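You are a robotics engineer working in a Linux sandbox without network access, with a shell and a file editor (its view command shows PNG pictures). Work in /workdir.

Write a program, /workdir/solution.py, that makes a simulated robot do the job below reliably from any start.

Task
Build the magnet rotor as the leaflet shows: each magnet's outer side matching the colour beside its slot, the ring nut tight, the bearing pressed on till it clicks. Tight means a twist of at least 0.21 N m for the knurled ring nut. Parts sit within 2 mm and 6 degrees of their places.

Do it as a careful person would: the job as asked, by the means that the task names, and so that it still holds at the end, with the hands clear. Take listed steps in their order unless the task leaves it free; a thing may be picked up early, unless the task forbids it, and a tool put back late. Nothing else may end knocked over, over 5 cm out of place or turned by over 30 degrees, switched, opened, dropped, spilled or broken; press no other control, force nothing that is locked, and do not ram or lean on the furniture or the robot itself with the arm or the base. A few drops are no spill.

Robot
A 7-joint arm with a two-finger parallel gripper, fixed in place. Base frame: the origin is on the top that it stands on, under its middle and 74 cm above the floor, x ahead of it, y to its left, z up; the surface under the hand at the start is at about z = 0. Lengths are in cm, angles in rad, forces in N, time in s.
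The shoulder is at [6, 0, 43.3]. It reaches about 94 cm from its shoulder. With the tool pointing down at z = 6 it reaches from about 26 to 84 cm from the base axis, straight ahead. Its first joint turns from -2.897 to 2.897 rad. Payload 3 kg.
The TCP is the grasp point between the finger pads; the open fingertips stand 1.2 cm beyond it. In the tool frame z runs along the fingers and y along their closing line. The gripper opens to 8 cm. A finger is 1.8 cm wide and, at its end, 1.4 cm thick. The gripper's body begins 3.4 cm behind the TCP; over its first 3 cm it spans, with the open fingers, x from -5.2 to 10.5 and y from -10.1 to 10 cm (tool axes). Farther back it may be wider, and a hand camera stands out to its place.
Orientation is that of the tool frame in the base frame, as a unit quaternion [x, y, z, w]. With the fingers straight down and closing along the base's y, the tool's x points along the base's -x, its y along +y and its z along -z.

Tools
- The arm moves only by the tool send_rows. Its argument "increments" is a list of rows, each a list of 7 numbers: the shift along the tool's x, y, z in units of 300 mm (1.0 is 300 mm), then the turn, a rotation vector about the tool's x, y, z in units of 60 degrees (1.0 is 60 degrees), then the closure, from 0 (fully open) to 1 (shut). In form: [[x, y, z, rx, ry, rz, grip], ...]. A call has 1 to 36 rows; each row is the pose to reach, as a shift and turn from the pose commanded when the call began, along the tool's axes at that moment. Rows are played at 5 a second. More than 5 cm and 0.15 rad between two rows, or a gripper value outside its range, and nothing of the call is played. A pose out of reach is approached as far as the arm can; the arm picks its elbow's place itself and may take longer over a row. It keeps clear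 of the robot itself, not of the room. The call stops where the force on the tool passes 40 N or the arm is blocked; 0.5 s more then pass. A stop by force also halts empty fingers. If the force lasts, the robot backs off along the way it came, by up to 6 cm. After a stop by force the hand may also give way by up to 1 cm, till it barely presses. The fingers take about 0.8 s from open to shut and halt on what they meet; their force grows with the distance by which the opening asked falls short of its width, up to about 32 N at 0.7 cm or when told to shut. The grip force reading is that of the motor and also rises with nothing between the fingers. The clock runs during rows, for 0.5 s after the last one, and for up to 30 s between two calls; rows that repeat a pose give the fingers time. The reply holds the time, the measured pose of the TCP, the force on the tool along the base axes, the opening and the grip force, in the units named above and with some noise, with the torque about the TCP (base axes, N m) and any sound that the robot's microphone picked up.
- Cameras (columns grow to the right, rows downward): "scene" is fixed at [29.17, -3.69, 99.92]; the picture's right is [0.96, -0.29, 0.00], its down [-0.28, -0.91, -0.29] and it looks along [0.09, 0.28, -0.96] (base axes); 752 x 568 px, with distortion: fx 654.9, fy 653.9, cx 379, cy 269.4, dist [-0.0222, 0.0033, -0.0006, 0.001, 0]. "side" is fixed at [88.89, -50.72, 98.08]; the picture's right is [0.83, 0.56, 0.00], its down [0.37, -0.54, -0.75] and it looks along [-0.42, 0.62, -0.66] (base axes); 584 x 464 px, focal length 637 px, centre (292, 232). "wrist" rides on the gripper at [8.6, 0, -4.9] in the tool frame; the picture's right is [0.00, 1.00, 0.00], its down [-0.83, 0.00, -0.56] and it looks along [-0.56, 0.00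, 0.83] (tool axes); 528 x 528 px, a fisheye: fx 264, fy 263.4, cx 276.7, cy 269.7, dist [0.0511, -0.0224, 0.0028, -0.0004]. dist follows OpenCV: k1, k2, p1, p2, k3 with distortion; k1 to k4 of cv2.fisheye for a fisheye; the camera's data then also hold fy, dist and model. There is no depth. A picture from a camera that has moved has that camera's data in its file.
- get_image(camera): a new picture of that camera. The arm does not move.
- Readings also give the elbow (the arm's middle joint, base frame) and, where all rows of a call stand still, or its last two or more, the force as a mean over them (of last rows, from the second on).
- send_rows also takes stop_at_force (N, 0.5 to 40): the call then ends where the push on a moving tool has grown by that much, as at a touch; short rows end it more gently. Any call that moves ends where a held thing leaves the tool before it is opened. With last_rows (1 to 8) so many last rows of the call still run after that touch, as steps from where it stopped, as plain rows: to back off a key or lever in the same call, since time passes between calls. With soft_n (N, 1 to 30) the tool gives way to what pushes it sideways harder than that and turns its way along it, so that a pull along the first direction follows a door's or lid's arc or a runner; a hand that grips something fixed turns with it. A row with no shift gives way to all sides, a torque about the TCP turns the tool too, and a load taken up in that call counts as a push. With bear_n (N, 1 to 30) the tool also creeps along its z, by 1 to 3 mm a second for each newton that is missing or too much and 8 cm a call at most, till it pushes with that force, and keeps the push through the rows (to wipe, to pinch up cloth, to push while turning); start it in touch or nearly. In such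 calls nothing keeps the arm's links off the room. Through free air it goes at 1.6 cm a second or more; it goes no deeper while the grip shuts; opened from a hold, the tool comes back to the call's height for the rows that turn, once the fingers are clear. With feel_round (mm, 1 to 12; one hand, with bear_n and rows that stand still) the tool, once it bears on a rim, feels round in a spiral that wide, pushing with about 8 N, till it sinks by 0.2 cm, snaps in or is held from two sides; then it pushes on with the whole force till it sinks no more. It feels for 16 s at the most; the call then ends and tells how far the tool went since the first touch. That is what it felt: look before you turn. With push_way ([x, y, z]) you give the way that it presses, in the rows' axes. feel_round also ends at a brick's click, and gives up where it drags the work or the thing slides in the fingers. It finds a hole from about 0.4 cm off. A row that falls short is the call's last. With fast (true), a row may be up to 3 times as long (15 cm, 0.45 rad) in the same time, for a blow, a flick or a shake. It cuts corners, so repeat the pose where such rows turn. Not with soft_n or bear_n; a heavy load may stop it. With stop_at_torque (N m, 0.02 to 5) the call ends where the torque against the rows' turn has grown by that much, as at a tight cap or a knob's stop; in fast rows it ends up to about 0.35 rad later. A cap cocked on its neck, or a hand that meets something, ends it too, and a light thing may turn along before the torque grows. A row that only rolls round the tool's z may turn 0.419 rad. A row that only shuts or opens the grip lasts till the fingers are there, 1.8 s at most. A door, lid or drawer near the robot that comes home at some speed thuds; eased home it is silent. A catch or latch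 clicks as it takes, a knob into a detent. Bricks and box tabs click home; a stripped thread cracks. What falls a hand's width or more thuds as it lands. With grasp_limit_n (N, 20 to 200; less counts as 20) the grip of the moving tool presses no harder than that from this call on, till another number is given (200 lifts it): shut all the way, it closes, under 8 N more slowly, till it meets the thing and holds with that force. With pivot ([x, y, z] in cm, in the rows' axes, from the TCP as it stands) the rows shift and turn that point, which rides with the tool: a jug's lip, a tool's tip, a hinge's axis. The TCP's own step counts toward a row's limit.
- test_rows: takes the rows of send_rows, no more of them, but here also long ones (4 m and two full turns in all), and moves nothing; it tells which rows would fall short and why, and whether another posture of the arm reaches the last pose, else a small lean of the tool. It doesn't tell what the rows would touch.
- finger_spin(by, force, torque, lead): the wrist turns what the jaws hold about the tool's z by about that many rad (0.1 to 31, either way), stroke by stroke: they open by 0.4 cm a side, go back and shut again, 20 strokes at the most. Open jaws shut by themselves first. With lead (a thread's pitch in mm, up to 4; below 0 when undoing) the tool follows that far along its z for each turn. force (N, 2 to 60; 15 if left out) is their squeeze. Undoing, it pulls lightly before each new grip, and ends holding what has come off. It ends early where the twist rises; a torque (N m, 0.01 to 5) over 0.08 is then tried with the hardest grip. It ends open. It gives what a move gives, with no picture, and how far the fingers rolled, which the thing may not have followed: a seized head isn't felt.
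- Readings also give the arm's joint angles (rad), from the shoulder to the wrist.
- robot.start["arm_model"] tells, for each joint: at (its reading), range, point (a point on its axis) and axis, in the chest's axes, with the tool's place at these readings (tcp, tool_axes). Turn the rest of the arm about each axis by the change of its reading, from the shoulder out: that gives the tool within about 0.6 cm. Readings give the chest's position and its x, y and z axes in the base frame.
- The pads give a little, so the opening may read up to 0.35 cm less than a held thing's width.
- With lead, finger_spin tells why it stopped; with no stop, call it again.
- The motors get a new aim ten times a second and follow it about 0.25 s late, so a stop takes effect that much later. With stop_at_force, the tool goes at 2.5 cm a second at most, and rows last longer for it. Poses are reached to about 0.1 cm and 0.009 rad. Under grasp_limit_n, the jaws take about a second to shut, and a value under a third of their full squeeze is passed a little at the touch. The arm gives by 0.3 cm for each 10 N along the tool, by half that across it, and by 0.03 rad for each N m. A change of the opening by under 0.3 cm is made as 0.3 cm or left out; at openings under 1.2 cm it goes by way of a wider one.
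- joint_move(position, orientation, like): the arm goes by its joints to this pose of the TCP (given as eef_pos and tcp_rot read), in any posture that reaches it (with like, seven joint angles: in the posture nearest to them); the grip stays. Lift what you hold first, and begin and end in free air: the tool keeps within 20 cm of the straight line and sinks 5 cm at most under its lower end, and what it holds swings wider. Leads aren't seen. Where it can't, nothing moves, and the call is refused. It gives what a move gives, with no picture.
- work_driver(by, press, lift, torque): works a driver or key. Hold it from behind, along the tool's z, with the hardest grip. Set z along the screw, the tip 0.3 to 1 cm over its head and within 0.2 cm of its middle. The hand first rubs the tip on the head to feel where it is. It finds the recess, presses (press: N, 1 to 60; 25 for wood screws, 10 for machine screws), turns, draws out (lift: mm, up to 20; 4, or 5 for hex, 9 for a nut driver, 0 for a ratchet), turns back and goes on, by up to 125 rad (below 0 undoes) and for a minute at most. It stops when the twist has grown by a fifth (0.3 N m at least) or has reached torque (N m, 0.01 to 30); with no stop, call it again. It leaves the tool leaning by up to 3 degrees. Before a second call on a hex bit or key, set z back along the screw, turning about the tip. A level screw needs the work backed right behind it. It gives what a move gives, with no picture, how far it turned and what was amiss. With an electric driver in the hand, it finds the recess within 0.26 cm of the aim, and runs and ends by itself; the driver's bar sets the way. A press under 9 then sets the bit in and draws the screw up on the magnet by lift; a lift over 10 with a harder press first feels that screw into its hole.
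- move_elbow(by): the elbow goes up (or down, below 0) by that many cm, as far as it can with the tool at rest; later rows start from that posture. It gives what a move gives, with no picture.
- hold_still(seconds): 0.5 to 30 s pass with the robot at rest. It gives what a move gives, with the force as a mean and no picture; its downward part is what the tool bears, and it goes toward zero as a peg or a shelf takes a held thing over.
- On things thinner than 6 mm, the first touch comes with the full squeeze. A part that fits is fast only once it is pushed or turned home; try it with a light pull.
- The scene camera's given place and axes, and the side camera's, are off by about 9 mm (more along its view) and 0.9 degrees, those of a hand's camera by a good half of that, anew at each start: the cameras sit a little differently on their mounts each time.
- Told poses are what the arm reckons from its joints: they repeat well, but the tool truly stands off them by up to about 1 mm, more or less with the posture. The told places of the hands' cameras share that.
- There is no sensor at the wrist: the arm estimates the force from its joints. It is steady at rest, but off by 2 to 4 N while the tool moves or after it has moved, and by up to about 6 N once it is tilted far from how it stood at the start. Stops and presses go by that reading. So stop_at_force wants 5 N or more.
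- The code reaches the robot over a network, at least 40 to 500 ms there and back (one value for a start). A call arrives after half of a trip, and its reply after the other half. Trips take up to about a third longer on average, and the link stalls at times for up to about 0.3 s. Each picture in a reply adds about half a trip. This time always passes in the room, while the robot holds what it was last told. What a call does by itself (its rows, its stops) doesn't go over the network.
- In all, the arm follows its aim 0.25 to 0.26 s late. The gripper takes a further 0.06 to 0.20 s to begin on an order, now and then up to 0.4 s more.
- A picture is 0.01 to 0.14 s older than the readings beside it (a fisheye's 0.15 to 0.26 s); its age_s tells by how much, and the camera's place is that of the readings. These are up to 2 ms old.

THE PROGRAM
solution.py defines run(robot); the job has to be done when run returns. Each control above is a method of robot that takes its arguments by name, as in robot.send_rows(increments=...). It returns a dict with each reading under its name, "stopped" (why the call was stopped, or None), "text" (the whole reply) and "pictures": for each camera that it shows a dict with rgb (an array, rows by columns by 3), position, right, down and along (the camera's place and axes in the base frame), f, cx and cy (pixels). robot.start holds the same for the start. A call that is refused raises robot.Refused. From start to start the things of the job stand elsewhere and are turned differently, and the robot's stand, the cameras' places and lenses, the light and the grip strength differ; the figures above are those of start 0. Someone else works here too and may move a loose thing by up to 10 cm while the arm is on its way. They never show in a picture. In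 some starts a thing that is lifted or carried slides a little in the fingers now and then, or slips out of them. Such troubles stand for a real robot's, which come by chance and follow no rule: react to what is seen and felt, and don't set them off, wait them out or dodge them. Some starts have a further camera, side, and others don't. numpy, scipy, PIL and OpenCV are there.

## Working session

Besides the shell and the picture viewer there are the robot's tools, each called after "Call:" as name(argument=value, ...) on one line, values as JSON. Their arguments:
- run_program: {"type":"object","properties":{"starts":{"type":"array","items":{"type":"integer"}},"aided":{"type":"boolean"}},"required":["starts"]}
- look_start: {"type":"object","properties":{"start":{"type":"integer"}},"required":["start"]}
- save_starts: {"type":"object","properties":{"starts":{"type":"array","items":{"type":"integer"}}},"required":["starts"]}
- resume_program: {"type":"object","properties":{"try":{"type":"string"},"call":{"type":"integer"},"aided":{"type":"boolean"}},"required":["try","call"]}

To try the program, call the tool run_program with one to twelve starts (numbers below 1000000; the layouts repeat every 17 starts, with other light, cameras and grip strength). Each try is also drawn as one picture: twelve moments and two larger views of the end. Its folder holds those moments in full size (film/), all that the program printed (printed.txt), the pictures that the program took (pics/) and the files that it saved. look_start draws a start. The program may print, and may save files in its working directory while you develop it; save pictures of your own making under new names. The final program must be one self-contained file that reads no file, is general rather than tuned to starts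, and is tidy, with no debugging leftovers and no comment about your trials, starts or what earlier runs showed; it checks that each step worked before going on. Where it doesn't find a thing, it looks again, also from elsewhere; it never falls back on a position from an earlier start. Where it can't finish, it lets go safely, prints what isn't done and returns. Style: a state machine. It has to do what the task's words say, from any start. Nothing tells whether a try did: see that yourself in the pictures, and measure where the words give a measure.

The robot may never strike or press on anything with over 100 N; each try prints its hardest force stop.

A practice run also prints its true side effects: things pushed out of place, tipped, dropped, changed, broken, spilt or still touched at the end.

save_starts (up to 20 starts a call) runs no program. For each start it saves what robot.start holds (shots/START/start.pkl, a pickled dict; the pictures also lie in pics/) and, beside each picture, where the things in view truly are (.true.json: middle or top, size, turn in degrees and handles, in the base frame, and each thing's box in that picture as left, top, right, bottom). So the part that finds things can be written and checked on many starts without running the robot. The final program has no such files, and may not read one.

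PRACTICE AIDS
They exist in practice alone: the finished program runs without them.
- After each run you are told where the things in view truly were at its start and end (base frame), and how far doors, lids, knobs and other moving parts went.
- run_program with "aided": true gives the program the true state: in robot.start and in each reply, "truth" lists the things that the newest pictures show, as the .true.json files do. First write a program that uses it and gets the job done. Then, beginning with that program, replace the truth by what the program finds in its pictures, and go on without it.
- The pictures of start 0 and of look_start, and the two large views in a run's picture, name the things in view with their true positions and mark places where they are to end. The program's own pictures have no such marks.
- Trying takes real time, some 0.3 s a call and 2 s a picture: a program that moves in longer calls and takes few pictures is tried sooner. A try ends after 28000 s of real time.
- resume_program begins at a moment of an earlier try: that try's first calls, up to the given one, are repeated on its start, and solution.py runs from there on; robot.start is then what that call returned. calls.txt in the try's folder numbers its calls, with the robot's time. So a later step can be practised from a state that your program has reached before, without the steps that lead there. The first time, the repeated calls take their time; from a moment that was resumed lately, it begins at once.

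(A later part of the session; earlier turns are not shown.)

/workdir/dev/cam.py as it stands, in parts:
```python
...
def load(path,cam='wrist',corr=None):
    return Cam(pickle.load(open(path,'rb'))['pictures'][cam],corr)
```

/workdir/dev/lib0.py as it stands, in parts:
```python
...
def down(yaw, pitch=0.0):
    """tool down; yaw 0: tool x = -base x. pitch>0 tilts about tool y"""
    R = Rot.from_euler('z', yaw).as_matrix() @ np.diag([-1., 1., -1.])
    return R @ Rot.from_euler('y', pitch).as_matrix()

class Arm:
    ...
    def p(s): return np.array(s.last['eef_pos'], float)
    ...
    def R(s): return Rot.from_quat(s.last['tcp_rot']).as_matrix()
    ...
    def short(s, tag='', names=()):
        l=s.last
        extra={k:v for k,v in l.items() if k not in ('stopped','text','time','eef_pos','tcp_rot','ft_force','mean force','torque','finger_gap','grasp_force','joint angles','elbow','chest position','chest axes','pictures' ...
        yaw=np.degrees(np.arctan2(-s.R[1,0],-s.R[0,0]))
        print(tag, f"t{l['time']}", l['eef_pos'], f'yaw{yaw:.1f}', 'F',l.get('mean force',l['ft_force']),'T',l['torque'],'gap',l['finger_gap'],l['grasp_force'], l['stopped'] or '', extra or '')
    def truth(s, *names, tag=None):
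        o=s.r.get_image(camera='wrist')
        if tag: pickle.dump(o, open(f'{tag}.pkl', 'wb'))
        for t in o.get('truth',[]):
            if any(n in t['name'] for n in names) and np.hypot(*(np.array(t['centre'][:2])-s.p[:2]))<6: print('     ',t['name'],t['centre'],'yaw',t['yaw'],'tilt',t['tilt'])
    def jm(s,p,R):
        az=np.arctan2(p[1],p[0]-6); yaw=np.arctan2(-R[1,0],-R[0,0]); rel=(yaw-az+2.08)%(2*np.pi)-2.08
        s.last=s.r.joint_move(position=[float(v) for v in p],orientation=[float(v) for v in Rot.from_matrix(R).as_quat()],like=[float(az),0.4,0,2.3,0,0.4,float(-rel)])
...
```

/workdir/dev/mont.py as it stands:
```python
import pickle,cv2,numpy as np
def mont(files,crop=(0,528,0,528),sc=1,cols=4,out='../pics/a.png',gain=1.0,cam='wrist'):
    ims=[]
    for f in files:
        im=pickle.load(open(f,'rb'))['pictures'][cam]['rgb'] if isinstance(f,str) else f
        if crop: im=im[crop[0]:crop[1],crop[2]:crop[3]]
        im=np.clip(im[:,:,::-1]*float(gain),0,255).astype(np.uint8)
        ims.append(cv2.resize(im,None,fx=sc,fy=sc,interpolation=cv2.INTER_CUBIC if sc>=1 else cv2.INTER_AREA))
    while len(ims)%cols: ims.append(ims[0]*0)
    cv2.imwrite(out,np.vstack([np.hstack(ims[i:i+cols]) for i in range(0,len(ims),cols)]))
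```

```bash
cd /workdir; cat runs/005_start10/printed.txt; tail -1 runs/005_start10/calls.txt
```

```text
over t2.0 [48.23, -19.59, 22.01] yaw-19.8 F [-0.1, 1.1, -0.5] T [-0.14, -0.04, -0.04] gap 7.99 0.0  
[-0.225, 0.159, -0.201, 2.519, 0.07, 0.466, -0.14]
   fine 2 [ 0.01  0.02 -0.11] [0.006 0.001 0.001]
      rotor shaft [48.2, -19.6, 5.5] yaw -115.0 tilt 0
grip t10.0 [48.21, -19.6, 10.58] yaw-20.0 F [0.32, 0.06, -0.43] T [0.0, -0.09, 0.08] gap 0.94 20.8  
      rotor shaft [48.2, -19.6, 5.5] yaw -115.0 tilt 0
grip t11.4 [48.21, -19.6, 10.58] yaw-20.0 F [0.01, 0.14, -0.83] T [-0.02, -0.09, 0.06] gap 0.94 31.7  
lift t12.6 [48.18, -19.61, 20.01] yaw-20.0 F [0.1, -1.0, -4.0] T [0.11, 0.04, 0.08] gap 0.94 32.2  
      rotor shaft [48.2, -19.6, 14.9] yaw -115.0 tilt 0
moved t14.0 [52.28, -4.16, 20.02] yaw-19.9 F [-0.6, -0.5, -3.9] T [0.05, -0.03, 0.08] gap 0.94 31.7  
      rotor shaft [52.2, -4.2, 14.9] yaw -115.0 tilt 0
   fine 2 [0.01 0.01 0.03] [0.005 0.003 0.007]
above t18.4 [52.3, -4.22, 14.23] yaw-20.4 F [0.9, 1.4, -2.6] T [-0.22, -0.04, -0.03] gap 0.94 31.6  
      rotor shaft [52.3, -4.2, 9.2] yaw -116.0 tilt 0
touch t20.3 [52.34, -4.24, 13.61] yaw-20.4 F [0.3, 1.5, -1.8] T [-0.1, 0.05, 0.02] gap 0.94 31.9 stopped in row 6: the force on the tool changed by as much as was asked; the commanded pose now lies on the row's line, as far along as the tool got {'stopped in row 6': "the force on the tool changed by as much as was asked; the commanded pose now lies on the row's line, as far along as the tool got"}
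      rotor shaft [52.3, -4.2, 8.5] yaw -116.0 tilt 1
turn0 t22.8 [52.34, -4.23, 13.6] yaw0.0 F [0.6, -0.3, 2.7] T [0.03, 0.11, 0.07] gap 0.94 32.3  
      rotor shaft [52.3, -4.2, 8.5] yaw -96.0 tilt 1
turn1 t25.4 [52.32, -4.22, 13.6] yaw20.5 F [0.2, 1.8, 3.6] T [-0.11, 0.09, 0.05] gap 0.94 32.0  
      rotor shaft [52.2, -4.3, 8.5] yaw -76.0 tilt 1
turn2 t27.9 [52.32, -4.19, 13.44] yaw39.9 F [-0.3, 1.0, 2.6] T [-0.04, 0.02, 0.1] gap 0.94 31.6  
      rotor shaft [52.3, -4.3, 8.4] yaw -57.0 tilt 1
turn3 t30.5 [52.3, -4.22, 13.06] yaw59.7 F [-0.7, 1.8, 2.8] T [-0.2, 0.03, -0.02] gap 0.94 32.2  
      rotor shaft [52.3, -4.3, 8.0] yaw -42.0 tilt 0
turn4 t33.1 [52.31, -4.23, 13.01] yaw79.8 F [1.2, -0.2, 3.3] T [0.04, 0.11, -0.11] gap 0.94 32.1  
      rotor shaft [52.3, -4.3, 7.9] yaw -42.0 tilt 0
turn5 t35.7 [52.29, -4.29, 12.91] yaw100.1 F [-0.1, 0.5, -2.0] T [0.01, -0.09, 0.09] gap 0.94 32.2  
      rotor shaft [52.3, -4.4, 7.8] yaw -42.0 tilt 1
bear t38.6 [52.29, -4.18, 11.8] yaw100.0 F [-0.72, 0.74, 0.75] T [-0.11, 0.08, 0.1] gap 0.94 32.0  
      rotor shaft [52.4, -4.3, 6.7] yaw -43.0 tilt 1
open t40.8 [52.27, -4.18, 11.81] yaw100.0 F [0.38, 1.43, -0.99] T [-0.08, -0.02, 0.03] gap 3.24 0.0  
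      rotor shaft [52.3, -4.2, 6.7] yaw -43.0 tilt 0
over t46.5 [27.76, 6.14, 20.0] yaw110.0 F [1.1, 0.8, -0.4] T [-0.01, 0.07, -0.04] gap 7.96 0.0  
[1.59, 0.422, -1.585, 2.861, -2.128, -0.506, 0.276]
   fine 2 [ 0.01 -0.04 -0.01] [-0.003 -0.     0.001]
      slotted rotor core [27.8, 6.1, 1.5] yaw 20.0 tilt 0
grip t55.6 [27.8, 6.06, 3.19] yaw110.0 F [0.3, 0.57, -0.1] T [-0.08, 0.13, 0.09] gap 5.76 32.0  
      slotted rotor core [27.9, 6.1, 1.5] yaw 20.0 tilt 0
lift t58.9 [27.91, 6.13, 19.96] yaw110.0 F [-0.5, 2.2, -4.9] T [-0.31, -0.03, -0.01] gap 5.76 31.6  
      slotted rotor core [27.9, 6.2, 18.3] yaw 20.0 tilt 0
Traceback (most recent call last):
  File "solution.py", line 80, in run
    a.jm([*F,20],down(rad(45))); a.fine(np.r_[F,16],down(rad(45))); a.truth('core',tag='co2')
    ~~~~^^^^^^^^^^^^^^^^^^^^^^^
  File "solution.py", line 49, in jm
    s.last=s.r.joint_move(position=[float(v) for v in p],orientation=[float(v) for v in Rot.from_matrix(R).as_quat()],like=[float(az),0.4,0,2.3,0,0.4,float(-rel)])
           ~~~~~~~~~~~~~~^^^^^^^^^^^^^^^^^^^^^^^^^^^^^^^^^^^^^^^^^^^^^^^^^^^^^^^^^^^^^^^^^^^^^^^^^^^^^^^^^^^^^^^^^^^^^^^^^^^^^^^^^^^^^^^^^^^^^^^^^^^^^^^^^^^^^^^^^^
Refused: it found no way there; nothing moved
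49 59.0 s get_image
```

```bash
cd /workdir; cat > dev/e5.py <<'EOF'
def run(robot):
    a = Arm(robot); F=np.array([52.29,-4.23]); rad=np.radians
    rng=np.random.default_rng(0)
    pc=np.r_[F,14.]; Rc=down(0.3); a.jm(pc,Rc); log=[]
    def cmd(p,R,hold=1,n=1,tag=''):
        nonlocal pc,Rc
        d=Rc.T@(p-pc); rv=Rot.from_matrix(Rc.T@R).as_rotvec()
        rows=[[float(x) for x in list(d*k/n/30)+list(rv*k/n/rad(60))+[0]] for k in range(1,n+1)]; rows+=[rows[-1]]*hold
        a.last=robot.send_rows(increments=rows); pc,Rc=p.copy(),R.copy()
        print(tag,np.round(d,2),'err',np.round(a.p-pc,2),np.round(Rot.from_matrix(a.R@Rc.T).as_rotvec()*1000).astype(int), a.last['joint angles'])
    p0=pc.copy();R0=Rc.copy()
    for k in range(3):
        cmd(p0+[0,0,3],R0,tag='up'); cmd(p0,R0,tag='dn'); cmd(p0,R0,hold=5,tag='wait')
    for k in range(4): cmd(pc+[0.04,0,0],R0,tag='x+')
    for k in range(5): cmd(pc+[-0.04,0,0],R0,tag='x-')
    for k in range(4): cmd(pc+[0,0.04,0],R0,tag='y+')
    for k in range(5): cmd(pc+[0,-0.04,0],R0,tag='y-')
    for k in range(6): cmd(pc+[0,0,-0.4],R0,tag='z-')
    for k in range(3): cmd(pc+[0,0,-1],R0,n=5,tag='z- slow')
EOF
cat dev/lib0.py dev/e5.py > solution.py
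```

```text
(no output)
```

Call:
run_program(starts=[10])

```text
start 10: the program ran to its end; ended at 44 s after 37 calls; force stops 0; side effects: none; picture: runs/006_start10/film.png
truly, at the start (base frame, cm): rotor shaft middle [48.2, -19.6, 5.5], turned -115.0 degrees; balancing plate middle [37.0, 13.4, 0.4], turned 131.0 degrees; slotted rotor core middle [27.8, 6.1, 1.5], turned 20.0 degrees; rotor magnet middle [60.8, -17.0, 1.9], turned -45.0 degrees; rotor magnet middle [63.1, -19.2, 1.9], turned 135.0 degrees; rotor magnet middle [65.3, -21.5, 1.9], turned 135.0 degrees; rotor magnet middle [67.6, -23.8, 1.9], turned -45.0 degrees; rotor magnet middle [69.9, -26.0, 1.9], turned 135.0 degrees; rotor magnet middle [72.1, -28.3, 1.9], turned -45.0 degrees; knurled ring nut middle [65.2, -4.0, 0.6], turned 112.0 degrees; rotor bearing middle [74.0, -4.1, 0.4], turned -90.0 degrees
truly, at the end (base frame, cm): rotor shaft middle [48.2, -19.6, 5.5], turned -115.0 degrees; balancing plate middle [37.0, 13.4, 0.4], turned 131.0 degrees; slotted rotor core middle [27.8, 6.1, 1.5], turned 20.0 degrees; rotor magnet middle [60.8, -17.0, 1.9], turned -45.0 degrees; rotor magnet middle [63.1, -19.2, 1.9], turned 135.0 degrees; rotor magnet middle [65.3, -21.5, 1.9], turned 135.0 degrees; rotor magnet middle [67.6, -23.8, 1.9], turned -45.0 degrees; rotor magnet middle [69.9, -26.0, 1.9], turned 135.0 degrees; rotor magnet middle [72.1, -28.3, 1.9], turned -45.0 degrees; knurled ring nut middle [65.2, -4.0, 0.6], turned 112.0 degrees; rotor bearing middle [74.0, -4.1, 0.4], turned -90.0 degrees; leaflet middle [78.5, 13.1, 13.3], turned -51.0 degrees
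0.026, 0.389, -0.094, 2.48, 0.124, 0.276, -0.48]
x- [0.04 0.01 0.  ] err [-0.01  0.01  0.  ] [-2  0 -1] [0.026, 0.389, -0.093, 2.482, 0.126, 0.276, -0.48]
x- [0.04 0.01 0.  ] err [ 0.03  0.   -0.01] [-2  2 -1] [0.024, 0.389, -0.093, 2.482, 0.126, 0.276, -0.48]
x- [0.04 0.01 0.  ] err [-0.02  0.02 -0.01] [-2  0 -1] [0.026, 0.387, -0.093, 2.485, 0.126, 0.274, -0.48]
x- [0.04 0.01 0.  ] err [ 0.02  0.01 -0.01] [-2  2 -1] [0.026, 0.387, -0.093, 2.485, 0.126, 0.274, -0.48]
x- [0.04 0.01 0.  ] err [ 0.06  0.01 -0.01] [-2  2 -1] [0.026, 0.387, -0.093, 2.485, 0.126, 0.274, -0.48]
y+ [-0.01  0.04  0.  ] err [-0.05  0.01 -0.02] [-2  2 -1] [0.026, 0.386, -0.093, 2.489, 0.126, 0.272, -0.48]
y+ [-0.01  0.04  0.  ] err [-0.05 -0.04 -0.02] [-2  2 -1] [0.026, 0.386, -0.093, 2.489, 0.126, 0.272, -0.48]
y+ [-0.01  0.04  0.  ] err [-0.02  0.03 -0.02] [-2  2  1] [0.028, 0.386, -0.093, 2.487, 0.126, 0.272, -0.478]
y+ [-0.01  0.04  0.  ] err [-0.02 -0.01 -0.02] [-2  2 -1] [0.028, 0.386, -0.093, 2.487, 0.126, 0.272, -0.478]
y- [ 0.01 -0.04  0.  ] err [-0.02  0.03 -0.02] [-2  2 -1] [0.028, 0.386, -0.093, 2.487, 0.126, 0.272, -0.478]
y- [ 0.01 -0.04  0.  ] err [-0.02  0.07 -0.02] [-2  2 -1] [0.028, 0.386, -0.093, 2.487, 0.126, 0.272, -0.478]
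y- [ 0.01 -0.04  0.  ] err [-0.04  0.   -0.03] [-2  2 -1] [0.026, 0.386, -0.093, 2.489, 0.126, 0.272, -0.48]
y- [ 0.01 -0.04  0.  ] err [-0.03  0.04 -0.03] [-2  2 -1] [0.026, 0.386, -0.093, 2.489, 0.126, 0.272, -0.48]
y- [ 0.01 -0.04  0.  ] err [-0.07 -0.04 -0.02] [-2  2 -1] [0.023, 0.386, -0.093, 2.489, 0.126, 0.271, -0.483]
z- [0.  0.  0.4] err [-0.05 -0.03 -0.04] [-2  2 -1] [0.021, 0.398, -0.089, 2.485, 0.127, 0.262, -0.485]
z- [0.  0.  0.4] err [-0.06 -0.04 -0.03] [-2  2 -1] [0.017, 0.41, -0.086, 2.482, 0.131, 0.253, -0.487]
z- [0.  0.  0.4] err [-0.01 -0.03 -0.04] [-2  0 -1] [0.014, 0.422, -0.082, 2.478, 0.133, 0.244, -0.489]
z- [0.  0.  0.4] err [-0.02 -0.02  0.  ] [-2  2 -1] [0.012, 0.433, -0.079, 2.475, 0.134, 0.237, -0.49]
z- [0.  0.  0.4] err [-0.03 -0.03  0.  ] [-2  2 -1] [0.009, 0.445, -0.075, 2.471, 0.138, 0.229, -0.492]
z- [0.  0.  0.4] err [ 0.   -0.02  0.01] [-2  0 -1] [0.005, 0.459, -0.072, 2.466, 0.14, 0.22, -0.494]
z- slow [0. 0. 1.] err [0.01 0.   0.  ] [-2  2 -1] [-0.002, 0.489, -0.063, 2.456, 0.143, 0.199, -0.497]
z- slow [0. 0. 1.] err [ 0.02 -0.04  0.  ] [-2  2 -1] [-0.009, 0.52, -0.056, 2.445, 0.147, 0.18, -0.501]
z- slow [0. 0. 1.] err [-0.03 -0.05  0.01] [-2  0 -1] [-0.016, 0.552, -0.047, 2.435, 0.15, 0.159, -0.504]
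```

```bash
cd /workdir; head -20 runs/006_start10/printed.txt
```

```text
up [ 0.  0. -3.] err [ 0.01 -0.02 -0.01] [-1  4  1] [0.047, 0.297, -0.122, 2.503, 0.099, 0.349, -0.463]
dn [0. 0. 3.] err [ 0.   -0.01 -0.05] [-1  4  1] [0.028, 0.387, -0.096, 2.484, 0.127, 0.278, -0.483]
wait [0. 0. 0.] err [-0.02  0.   -0.05] [-1  4  1] [0.028, 0.387, -0.096, 2.484, 0.127, 0.278, -0.483]
up [ 0.  0. -3.] err [-0.05 -0.04 -0.04] [-2  0 -1] [0.045, 0.298, -0.12, 2.506, 0.101, 0.342, -0.463]
dn [0. 0. 3.] err [-0.01 -0.01  0.  ] [-2  2  1] [0.026, 0.386, -0.094, 2.487, 0.126, 0.274, -0.482]
wait [0. 0. 0.] err [-0.01  0.    0.01] [-2  2 -1] [0.026, 0.386, -0.094, 2.487, 0.126, 0.274, -0.482]
up [ 0.  0. -3.] err [0. 0. 0.] [-2  0 -1] [0.045, 0.297, -0.119, 2.506, 0.099, 0.342, -0.461]
dn [0. 0. 3.] err [-0.01  0.04 -0.02] [-2  0  1] [0.026, 0.386, -0.093, 2.485, 0.126, 0.272, -0.48]
wait [0. 0. 0.] err [-0.03  0.04 -0.02] [-2  2 -1] [0.026, 0.386, -0.094, 2.487, 0.126, 0.274, -0.48]
x+ [-0.04 -0.01  0.  ] err [0.05 0.02 0.01] [-2  2 -1] [0.026, 0.387, -0.094, 2.484, 0.126, 0.276, -0.48]
x+ [-0.04 -0.01  0.  ] err [0.   0.02 0.01] [-2  2 -1] [0.026, 0.387, -0.094, 2.484, 0.126, 0.274, -0.48]
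x+ [-0.04 -0.01  0.  ] err [-0.04  0.02  0.01] [-2  2 -1] [0.026, 0.387, -0.094, 2.484, 0.126, 0.274, -0.48]
x+ [-0.04 -0.01  0.  ] err [ 0.01  0.   -0.01] [-2  2 -1] [0.026, 0.389, -0.094, 2.48, 0.124, 0.276, -0.48]
x- [0.04 0.01 0.  ] err [-0.01  0.01  0.  ] [-2  0 -1] [0.026, 0.389, -0.093, 2.482, 0.126, 0.276, -0.48]
x- [0.04 0.01 0.  ] err [ 0.03  0.   -0.01] [-2  2 -1] [0.024, 0.389, -0.093, 2.482, 0.126, 0.276, -0.48]
x- [0.04 0.01 0.  ] err [-0.02  0.02 -0.01] [-2  0 -1] [0.026, 0.387, -0.093, 2.485, 0.126, 0.274, -0.48]
x- [0.04 0.01 0.  ] err [ 0.02  0.01 -0.01] [-2  2 -1] [0.026, 0.387, -0.093, 2.485, 0.126, 0.274, -0.48]
x- [0.04 0.01 0.  ] err [ 0.06  0.01 -0.01] [-2  2 -1] [0.026, 0.387, -0.093, 2.485, 0.126, 0.274, -0.48]
y+ [-0.01  0.04  0.  ] err [-0.05  0.01 -0.02] [-2  2 -1] [0.026, 0.386, -0.093, 2.489, 0.126, 0.272, -0.48]
y+ [-0.01  0.04  0.  ] err [-0.05 -0.04 -0.02] [-2  2 -1] [0.026, 0.386, -0.093, 2.489, 0.126, 0.272, -0.48]
```

```bash
cd /workdir; cat > dev/lib1.py <<'EOF'
class Arm1(Arm):
    def __init__(s,robot):
        super().__init__(robot); s.pc=s.p; s.Rc=s.R
    def rows(s, p, R, grip=None, step=4.0, rstep=0.14, hold=0):
        g = s.grip if grip is None else grip
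        d = s.Rc.T @ (np.array(p,float) - s.pc); rv = Rot.from_matrix(s.Rc.T @ R).as_rotvec()
        n = max(1, int(np.ceil(max(np.linalg.norm(d)/step, np.linalg.norm(rv)/rstep))))
        rows = [list(d*k/n/30) + list(rv*k/n/np.radians(60)) + [g] for k in range(1, n+1)]
        return rows + [rows[-1]]*hold
    def go(s,p=None,R=None,grip=None,step=4.0,rstep=0.14,hold=0,**kw):
        p=s.pc if p is None else np.array(p,float); R=s.Rc if R is None else R
        rows=s.rows(p,R,grip,step,rstep,hold); assert len(rows)<=36
        s.last=s.r.send_rows(increments=[[float(x) for x in r] for r in rows],**kw)
        if grip is not None: s.grip=grip
        if s.last['stopped'] or 'bear_n' in kw: s.pc=s.p; s.Rc=s.R
        else: s.pc=p; s.Rc=R
    def jm(s,p,R):
        try: super().jm(p,R); s.pc=np.array(p,float); s.Rc=R
        except s.r.Refused as e: print('refused',e); s.go(p,R)
EOF
cat > dev/e6.py <<'EOF'
def run(robot):
    a = Arm1(robot); F=np.array([52.29,-4.23]); rad=np.radians; a.grip=1.0
    a.go([42,3,22],down(rad(80))); a.short('out'); print(a.last['joint angles'])
    a.jm([*F,20],down(rad(45))); print(a.last['joint angles']); a.go(np.r_[F,16],down(rad(45))); a.truth('core',tag='co2')
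    for z in (14.5,13,12,11,10,9,8.3):
        a.go([*F,z],step=0.3,stop_at_force=8); a.short(f'down{z}')
        if a.last['stopped']: break
    a.truth('core','shaft',tag='co3')
    a.go(grip=0.1,hold=3); a.short('open'); a.truth('core','shaft',tag='co4')
    a.go([*F,16],grip=0.6); a.truth('core','shaft',tag='co5')
    # red slot at core yaw -45; magnets: yaw -45 has red towards +bench x
    M0=np.array([60.81,-16.97]); u=np.array([1,-1])/np.sqrt(2)
    for i,(m,slot) in enumerate([(0,135),(1,-165),(2,75)]):
        M=M0+3.2*m*u
        a.jm([*M,17],down(rad(-45))); a.go([*M,6],grip=0.65); a.go([*M,3.6],step=1,hold=1); a.truth('magnet',tag=f'm{i}a')
        a.go(grip=1.0,hold=4); a.short('grip')
        a.go([*M,5],step=0.3); a.short('pull'); a.go([*M,17]); a.short('lift'); a.truth('magnet',tag=f'm{i}b')
        S=F+2.05*np.array([np.cos(rad(slot)),np.sin(rad(slot))])
        a.jm([*S,17],down(rad(slot+180))); a.go([*S,12.0],hold=1); a.short('above'); a.truth('magnet','core',tag=f'm{i}c')
        for z in (11.3,10.8,10.2,9.6):
            a.go([*S,z],step=0.2,stop_at_force=8,hold=2); a.short(f'down{z}')
            if a.last['stopped']: break
        a.truth('magnet','core',tag=f'm{i}d')
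        a.go(grip=0.7,hold=3); a.short('open'); a.truth('magnet','core',tag=f'm{i}e')
        a.go([*S,17])
EOF
cat dev/lib0.py dev/lib1.py dev/e6.py > solution.py
```

```text
(no output)
```

Call:
resume_program(try="runs/005_start10", call=48, aided=true)

```text
start 10: the program ran to its end; ended at 150 s after 74 calls; force stops 0; side effects: none; picture: runs/007_start10/film.png
truly, at the start (base frame, cm): rotor shaft middle [48.2, -19.6, 5.5], turned -115.0 degrees; balancing plate middle [37.0, 13.4, 0.4], turned 131.0 degrees; slotted rotor core middle [27.8, 6.1, 1.5], turned 20.0 degrees; rotor magnet middle [60.8, -17.0, 1.9], turned -45.0 degrees; rotor magnet middle [63.1, -19.2, 1.9], turned 135.0 degrees; rotor magnet middle [65.3, -21.5, 1.9], turned 135.0 degrees; rotor magnet middle [67.6, -23.8, 1.9], turned -45.0 degrees; rotor magnet middle [69.9, -26.0, 1.9], turned 135.0 degrees; rotor magnet middle [72.1, -28.3, 1.9], turned -45.0 degrees; knurled ring nut middle [65.2, -4.0, 0.6], turned 112.0 degrees; rotor bearing middle [74.0, -4.1, 0.4], turned -90.0 degrees
truly, at the end (base frame, cm): rotor shaft middle [52.3, -4.2, 6.7], turned -43.0 degrees; balancing plate middle [37.0, 13.4, 0.4], turned 131.0 degrees; slotted rotor core middle [47.9, 1.9, 2.9], turned -87.0 degrees; rotor magnet middle [37.7, -12.1, 0.8], turned -55.0 degrees; rotor magnet middle [50.3, -13.5, 0.8], turned -163.0 degrees; rotor magnet middle [53.0, -2.1, 6.7], turned 76.0 degrees; rotor magnet middle [67.6, -23.8, 1.9], turned -45.0 degrees; rotor magnet middle [69.9, -26.0, 1.9], turned 135.0 degrees; rotor magnet middle [72.1, -28.3, 1.9], turned -45.0 degrees; knurled ring nut middle [65.2, -4.0, 0.6], turned 112.0 degrees; rotor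 bearing middle [74.0, -4.1, 0.4], turned -90.0 degrees; leaflet middle [78.5, 13.1, 13.3], turned -51.0 degrees
-19.17, 3.63] yaw-44.8 F [1.08, 0.43, 0.49] T [-0.09, 0.02, 0.06] gap 1.51 32.0  
pull t111.7 [63.05, -19.18, 4.93] yaw-44.8 F [-0.4, 0.0, -0.4] T [0.05, -0.21, -0.03] gap 1.51 32.0  
lift t112.8 [63.06, -19.18, 17.01] yaw-44.8 F [0.4, 0.4, -1.9] T [0.03, 0.08, -0.03] gap 1.51 32.0  
      rotor magnet [63.1, -19.2, 15.3] yaw 135.0 tilt 2
      rotor magnet [65.3, -21.5, 1.9] yaw 135.0 tilt 0
above t116.3 [50.28, -4.81, 12.03] yaw14.9 F [-1.2, -0.1, -0.1] T [-0.06, -0.19, -0.02] gap 1.51 31.6  
      rotor magnet [50.4, -4.8, 10.3] yaw -165.0 tilt 2
down11.3 t118.2 [50.35, -4.75, 11.29] yaw14.9 F [0.4, 1.2, 0.17] T [-0.19, 0.02, 0.18] gap 1.51 31.7  
down10.8 t119.8 [50.32, -4.7, 10.8] yaw14.9 F [0.96, 0.41, -0.58] T [-0.02, 0.08, 0.19] gap 1.51 31.9  
down10.2 t121.6 [50.26, -4.74, 10.21] yaw14.9 F [-0.61, 1.24, 0.59] T [-0.13, -0.14, 0.17] gap 1.51 32.1  
down9.6 t123.2 [50.34, -4.73, 9.61] yaw14.9 F [0.48, 2.36, 0.0] T [-0.22, 0.05, 0.18] gap 1.51 32.6  
      rotor magnet [50.4, -4.8, 7.9] yaw -165.0 tilt 2
open t125.0 [50.35, -4.73, 9.64] yaw14.9 F [0.5, 2.29, 0.72] T [-0.19, 0.01, 0.16] gap 2.41 0.2  
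      rotor magnet [50.6, -5.7, 6.8] yaw -166.0 tilt 35
      rotor magnet [65.3, -21.5, 1.9] yaw 135.0 tilt 0
      rotor magnet [67.6, -23.8, 1.9] yaw -45.0 tilt 0
grip t132.8 [65.35, -21.56, 3.61] yaw-45.1 F [0.18, 0.25, 0.25] T [0.0, 0.01, 0.01] gap 1.51 32.5  
pull t134.4 [65.33, -21.48, 5.0] yaw-45.1 F [-0.4, 1.3, -1.5] T [-0.02, -0.01, -0.02] gap 1.51 32.3  
lift t135.8 [65.35, -21.51, 17.04] yaw-45.1 F [-0.3, 0.0, -1.0] T [0.02, -0.09, 0.0] gap 1.51 31.9  
      rotor magnet [65.4, -21.5, 15.3] yaw 135.0 tilt 0
      rotor magnet [67.6, -23.8, 1.9] yaw -45.0 tilt 0
above t139.7 [52.8, -2.25, 11.97] yaw-104.8 F [0.0, -0.1, 0.6] T [0.09, -0.09, 0.11] gap 1.51 31.9  
      rotor magnet [52.9, -2.2, 10.2] yaw 75.0 tilt 0
down11.3 t141.7 [52.81, -2.26, 11.29] yaw-104.8 F [0.5, 0.49, 0.28] T [-0.01, 0.04, 0.09] gap 1.51 32.0  
down10.8 t143.3 [52.79, -2.25, 10.78] yaw-104.8 F [-0.54, 0.87, -0.89] T [-0.07, -0.14, 0.1] gap 1.51 31.9  
down10.2 t145.1 [52.76, -2.23, 10.18] yaw-104.8 F [-0.12, 0.24, -0.96] T [-0.13, -0.02, 0.13] gap 1.51 32.2  
down9.6 t146.7 [52.84, -2.23, 9.57] yaw-104.8 F [-0.35, 1.04, -0.3] T [-0.07, -0.05, 0.1] gap 1.51 32.0  
      rotor magnet [52.9, -2.1, 7.8] yaw 75.0 tilt 0
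open t148.4 [52.84, -2.23, 9.57] yaw-104.8 F [-0.41, 1.05, -0.11] T [-0.09, -0.05, 0.1] gap 2.41 0.1  
      rotor magnet [53.0, -2.1, 6.7] yaw 76.0 tilt 0
```

```bash
cd /workdir; head -22 runs/007_start10/printed.txt | cut -c1-250; cd dev; python3 -c "
from mont import *
mont([f'../runs/005_start10/co1.pkl']+[f'../runs/007_start10/{k}.pkl' for k in ('co2','co3','m2b','m2c')]+['../runs/005_start10/sh1.pkl'],(220,480,130,430),1.05,6,gain=1.5)"
```

```text
out t61.2 [41.91, 3.06, 22.02] yaw80.0 F [0.8, -0.1, -5.1] T [0.04, -0.05, 0.01] gap 5.76 32.0  
[0.497, 0.335, -0.49, 2.288, -2.855, -0.569, 1.534]
refused it found no way there; nothing moved
[0.391, 0.379, -0.429, 2.229, -2.85, -0.576, 1.613]
      slotted rotor core [43.9, 1.6, 15.8] yaw -17.0 tilt 1
down14.5 t64.9 [43.87, 1.58, 15.97] yaw72.9 F [0.0, -0.7, -4.9] T [-0.02, -0.07, 0.04] gap 5.76 32.5  
down13 t66.5 [43.84, 1.62, 14.46] yaw72.9 F [1.6, 0.8, -4.2] T [-0.14, 0.05, 0.03] gap 5.76 32.8  
down12 t67.9 [43.83, 1.53, 13.44] yaw72.9 F [-0.4, 0.9, -3.5] T [-0.08, -0.05, 0.14] gap 5.76 32.0  
down11 t69.3 [43.83, 1.6, 12.43] yaw72.9 F [0.4, 0.3, -3.7] T [0.06, 0.02, 0.13] gap 5.76 32.0  
down10 t70.7 [43.92, 1.56, 11.43] yaw72.9 F [-1.2, 0.9, -3.4] T [-0.14, -0.14, 0.23] gap 5.76 32.4  
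down9 t72.1 [43.94, 1.58, 10.51] yaw73.0 F [-0.8, 0.6, -4.6] T [-0.16, -0.21, 0.04] gap 5.76 31.7  
down8.3 t73.3 [43.93, 1.58, 9.72] yaw72.9 F [-0.1, 1.2, -3.9] T [-0.17, -0.06, 0.17] gap 5.76 31.8  
      slotted rotor core [44.0, 1.6, 8.0] yaw -17.0 tilt 1
open t75.1 [43.91, 1.58, 9.71] yaw72.9 F [-0.52, 0.76, -0.93] T [-0.08, -0.11, 0.15] gap 7.16 0.1  
      slotted rotor core [47.9, 1.9, 2.9] yaw -87.0 tilt 90
      slotted rotor core [47.9, 1.9, 2.9] yaw -87.0 tilt 90
      rotor magnet [60.8, -17.0, 1.9] yaw -45.0 tilt 0
      rotor magnet [63.1, -19.2, 1.9] yaw 135.0 tilt 0
grip t86.5 [60.87, -16.99, 3.56] yaw-44.8 F [-0.32, 1.16, 0.64] T [-0.16, 0.01, 0.08] gap 1.51 31.8  
pull t88.1 [60.84, -16.95, 4.99] yaw-44.8 F [-0.2, 1.0, -1.4] T [-0.08, 0.03, -0.04] gap 1.51 32.6  
lift t89.3 [60.75, -16.89, 16.98] yaw-44.8 F [-0.3, 0.4, -1.9] T [-0.04, -0.03, 0.06] gap 1.51 31.6  
      rotor magnet [60.8, -16.9, 15.3] yaw -45.0 tilt 1
```

View /workdir/pics/a.png

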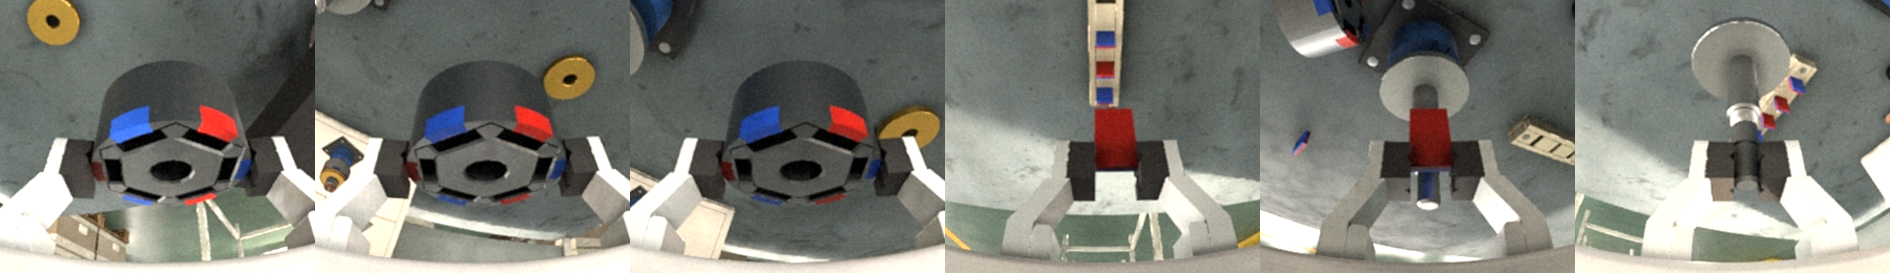

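```bash
cd /workdir/dev; cat > kin.py <<'EOF'
import numpy as np, pickle
from scipy.spatial.transform import Rotation as Rot
from lib0 import down
class Kin:
    def __init__(s,start):
        m=start['arm_model']; s.q0=np.array(m['at']); s.rng=np.array(m['range']); o=np.array(start['chest position'])
        s.pt=np.array(m['point'])+o; ax=np.array(m['axis']); s.ax=ax/np.linalg.norm(ax,axis=1)[:,None]
        s.tcp=np.array(m['tcp'])+o; s.R0=np.array(m['tool_axes']).T
        s.K=np.array([np.cross(np.eye(3),a) for a in s.ax]); s.K2=s.K@s.K
    def fk(s,q):
        d=(np.asarray(q)-s.q0)[:,None,None]; T=np.eye(3)+np.sin(d)*s.K+(1-np.cos(d))*s.K2
        R=np.eye(3); t=np.zeros(3); P=np.empty((7,3)); A=np.empty((7,3))
        for i in range(7):
            P[i]=R@s.pt[i]+t; A[i]=R@s.ax[i]; R=R@T[i]; t=P[i]-R@s.pt[i]
        return R@s.tcp+t,R@s.R0,P,A
    def ik(s,p,R,seed,pref=None,margin=0.03,it=60):
        q=np.array(seed,float)
        for k in range(it):
            t,Rq,P,A=s.fk(q); e=np.r_[(p-t)/30,Rot.from_matrix(R@Rq.T).as_rotvec()]
            J=np.r_[np.cross(A,t-P).T/30,A.T]; Ji=J.T@np.linalg.inv(J@J.T+1e-4*np.eye(6))
            dq=Ji@e
            if pref is not None and k<it-10: dq+=(np.eye(7)-Ji@J)@(pref(q))
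            q=np.clip(q+dq*min(1,0.4/np.abs(dq).max()),s.rng[:,0]+margin,s.rng[:,1]-margin)
            if np.abs(dq).max()<1e-3: break
        t,Rq,P,A=s.fk(q)
        return q if np.linalg.norm(p-t)<0.05 and np.abs(Rq-R).max()<0.005 else None
if __name__=='__main__':
    np.set_printoptions(precision=2,suppress=True,linewidth=170)
    k=Kin(pickle.load(open('../shots/10/start.pkl','rb')))
    print(k.fk([0.497, 0.335, -0.49, 2.288, -2.855, -0.569, 1.534])[0], k.fk([0.585, 1.435, -0.942, 1.285, 1.222, 1.025, -0.559])[0])
    a=np.array([0.497, 0.335, -0.49, 2.288, -2.855, -0.569, 1.534]); b=k.ik(np.array([52.29,-4.23,20]),down(np.radians(45)),[-0.09,0.4,0,2.3,0,0.4,-0.87]); print(b)
    for t in np.linspace(0,1,7): f=k.fk(a+(b-a)*t); print(f[0],f[1][:,2])
    for name,seed in (('up',[0,0.4,0,2.3,0,0.4,0]),('side',[1.2,1.1,-1.0,2.5,1.6,0.9,-1.3])):
      for r in (20,23,26,30,34,40,50,70,76,78):
        print(name,r,[k.ik(np.array([6+r,0,z]),down(0),seed) for z in (1.3,10,20)])
EOF
python3 kin.py | sed 's/array//g'
```

```text
[41.9   3.08 22.07] [76.95 -4.    4.46]
[-0.09  0.21  0.    2.52 -0.    0.42 -0.88]
[41.9   3.08 22.07] [ 0.01 -0.   -1.  ]
[46.9   8.97 21.58] [ 0.21  0.16 -0.96]
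[53.11 10.28 22.63] [ 0.4   0.14 -0.91]
[57.82  7.26 23.56] [ 0.47  0.   -0.88]
[59.16  2.03 23.32] [ 0.38 -0.13 -0.91]
[56.84 -2.55 21.87] [ 0.2  -0.15 -0.97]
[52.29 -4.23 20.  ] [-0. -0. -1.]
up 20 [None, None, None]
up 23 [None, None, None]
up 26 [([ 0.  ,  0.79, -0.  ,  2.85, -0.  , -0.5 , -0.  ]), None, None]
up 30 [([ 0.  ,  0.75, -0.  ,  2.77, -0.  , -0.37, -0.  ]), ([ 0.  ,  0.36, -0.  ,  2.93, -0.  , -0.15, -0.  ]), None]
up 34 [([ 0.  ,  0.73, -0.  ,  2.67, -0.  , -0.26, -0.  ]), ([ 0.  ,  0.38, -0.  ,  2.82, -0.  , -0.06, -0.  ]), ([-0.  , -0.05,  0.  ,  2.91, -0.  ,  0.28, -0.  ])]
up 40 [([ 0.  ,  0.74, -0.  ,  2.52, -0.  , -0.11, -0.  ]), ([ 0.  ,  0.43, -0.  ,  2.65, -0.  ,  0.06, -0.  ]), ([-0.  ,  0.08,  0.  ,  2.73, -0.  ,  0.34, -0.  ])]
up 50 [([ 0.  ,  0.81, -0.  ,  2.22, -0.  ,  0.12, -0.  ]), ([ 0.  ,  0.55, -0.  ,  2.34, -0.  ,  0.25, -0.  ]), ([-0.  ,  0.28, -0.  ,  2.4 , -0.  ,  0.46, -0.  ])]
up 70 [([ 0.  ,  1.16, -0.  ,  1.37,  0.  ,  0.62, -0.  ]), ([ 0.  ,  0.95, -0.  ,  1.51,  0.  ,  0.69, -0.  ]), ([ 0.  ,  0.75, -0.  ,  1.57,  0.  ,  0.82, -0.  ])]
up 76 [([ 0.  ,  1.4 , -0.  ,  0.87,  0.  ,  0.87, -0.  ]), ([ 0.  ,  1.15, -0.  ,  1.1 ,  0.  ,  0.89, -0.  ]), ([ 0.  ,  0.96, -0.  ,  1.19,  0.  ,  0.99, -0.  ])]
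up 78 [None, ([ 0.  ,  1.27, -0.  ,  0.89,  0.  ,  0.99, -0.  ]), ([ 0.  ,  1.05, -0.  ,  1.01,  0.  ,  1.07, -0.  ])]
side 20 [([ 1.42,  1.02, -0.62,  2.78,  2.33,  0.75, -1.41]), ([ 1.7 ,  0.75, -0.95,  2.99,  2.04,  0.67, -1.24]), None]
side 23 [([ 1.4 ,  1.04, -0.67,  2.73,  2.23,  0.75, -1.37]), ([ 1.65,  0.79, -0.98,  2.92,  1.95,  0.69, -1.21]), None]
side 26 [([ 1.37,  1.06, -0.71,  2.67,  2.14,  0.75, -1.32]), ([ 1.6 ,  0.84, -1.01,  2.86,  1.86,  0.72, -1.17]), None]
side 30 [([ 1.32,  1.09, -0.76,  2.59,  2.03,  0.75, -1.26]), ([ 1.53,  0.89, -1.03,  2.76,  1.77,  0.75, -1.12]), ([ 1.96,  0.73, -1.59,  2.91,  1.3 ,  0.76, -0.85])]
side 34 [([ 1.28,  1.12, -0.8 ,  2.5 ,  1.93,  0.76, -1.19]), ([ 1.47,  0.94, -1.05,  2.66,  1.69,  0.78, -1.07]), ([ 1.79,  0.77, -1.5 ,  2.79,  1.29,  0.81, -0.86])]
side 40 [([ 1.21,  1.18, -0.85,  2.36,  1.8 ,  0.79, -1.09]), ([ 1.36,  1.01, -1.06,  2.5 ,  1.59,  0.84, -1.  ]), ([ 1.59,  0.84, -1.4 ,  2.61,  1.27,  0.88, -0.85])]
side 50 [([ 1.07,  1.28, -0.9 ,  2.08,  1.62,  0.85, -0.92]), ([ 1.18,  1.12, -1.06,  2.21,  1.46,  0.92, -0.87]), ([ 1.32,  0.97, -1.29,  2.29,  1.24,  1.  , -0.79])]
side 70 [([ 0.68,  1.53, -1.  ,  1.28,  1.35,  1.04, -0.53]), ([ 0.75,  1.37, -1.06,  1.42,  1.27,  1.11, -0.55]), ([ 0.81,  1.22, -1.15,  1.5 ,  1.16,  1.21, -0.54])]
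side 76 [([ 0.43,  1.67, -1.04,  0.79,  1.25,  1.13, -0.32]), ([ 0.54,  1.48, -1.07,  1.03,  1.21,  1.2 , -0.39]), ([ 0.6 ,  1.32, -1.12,  1.13,  1.13,  1.3 , -0.41])]
side 78 [None, ([ 0.44,  1.54, -1.07,  0.82,  1.19,  1.24, -0.31]), ([ 0.5 ,  1.36, -1.11,  0.95,  1.12,  1.33, -0.34])]
```

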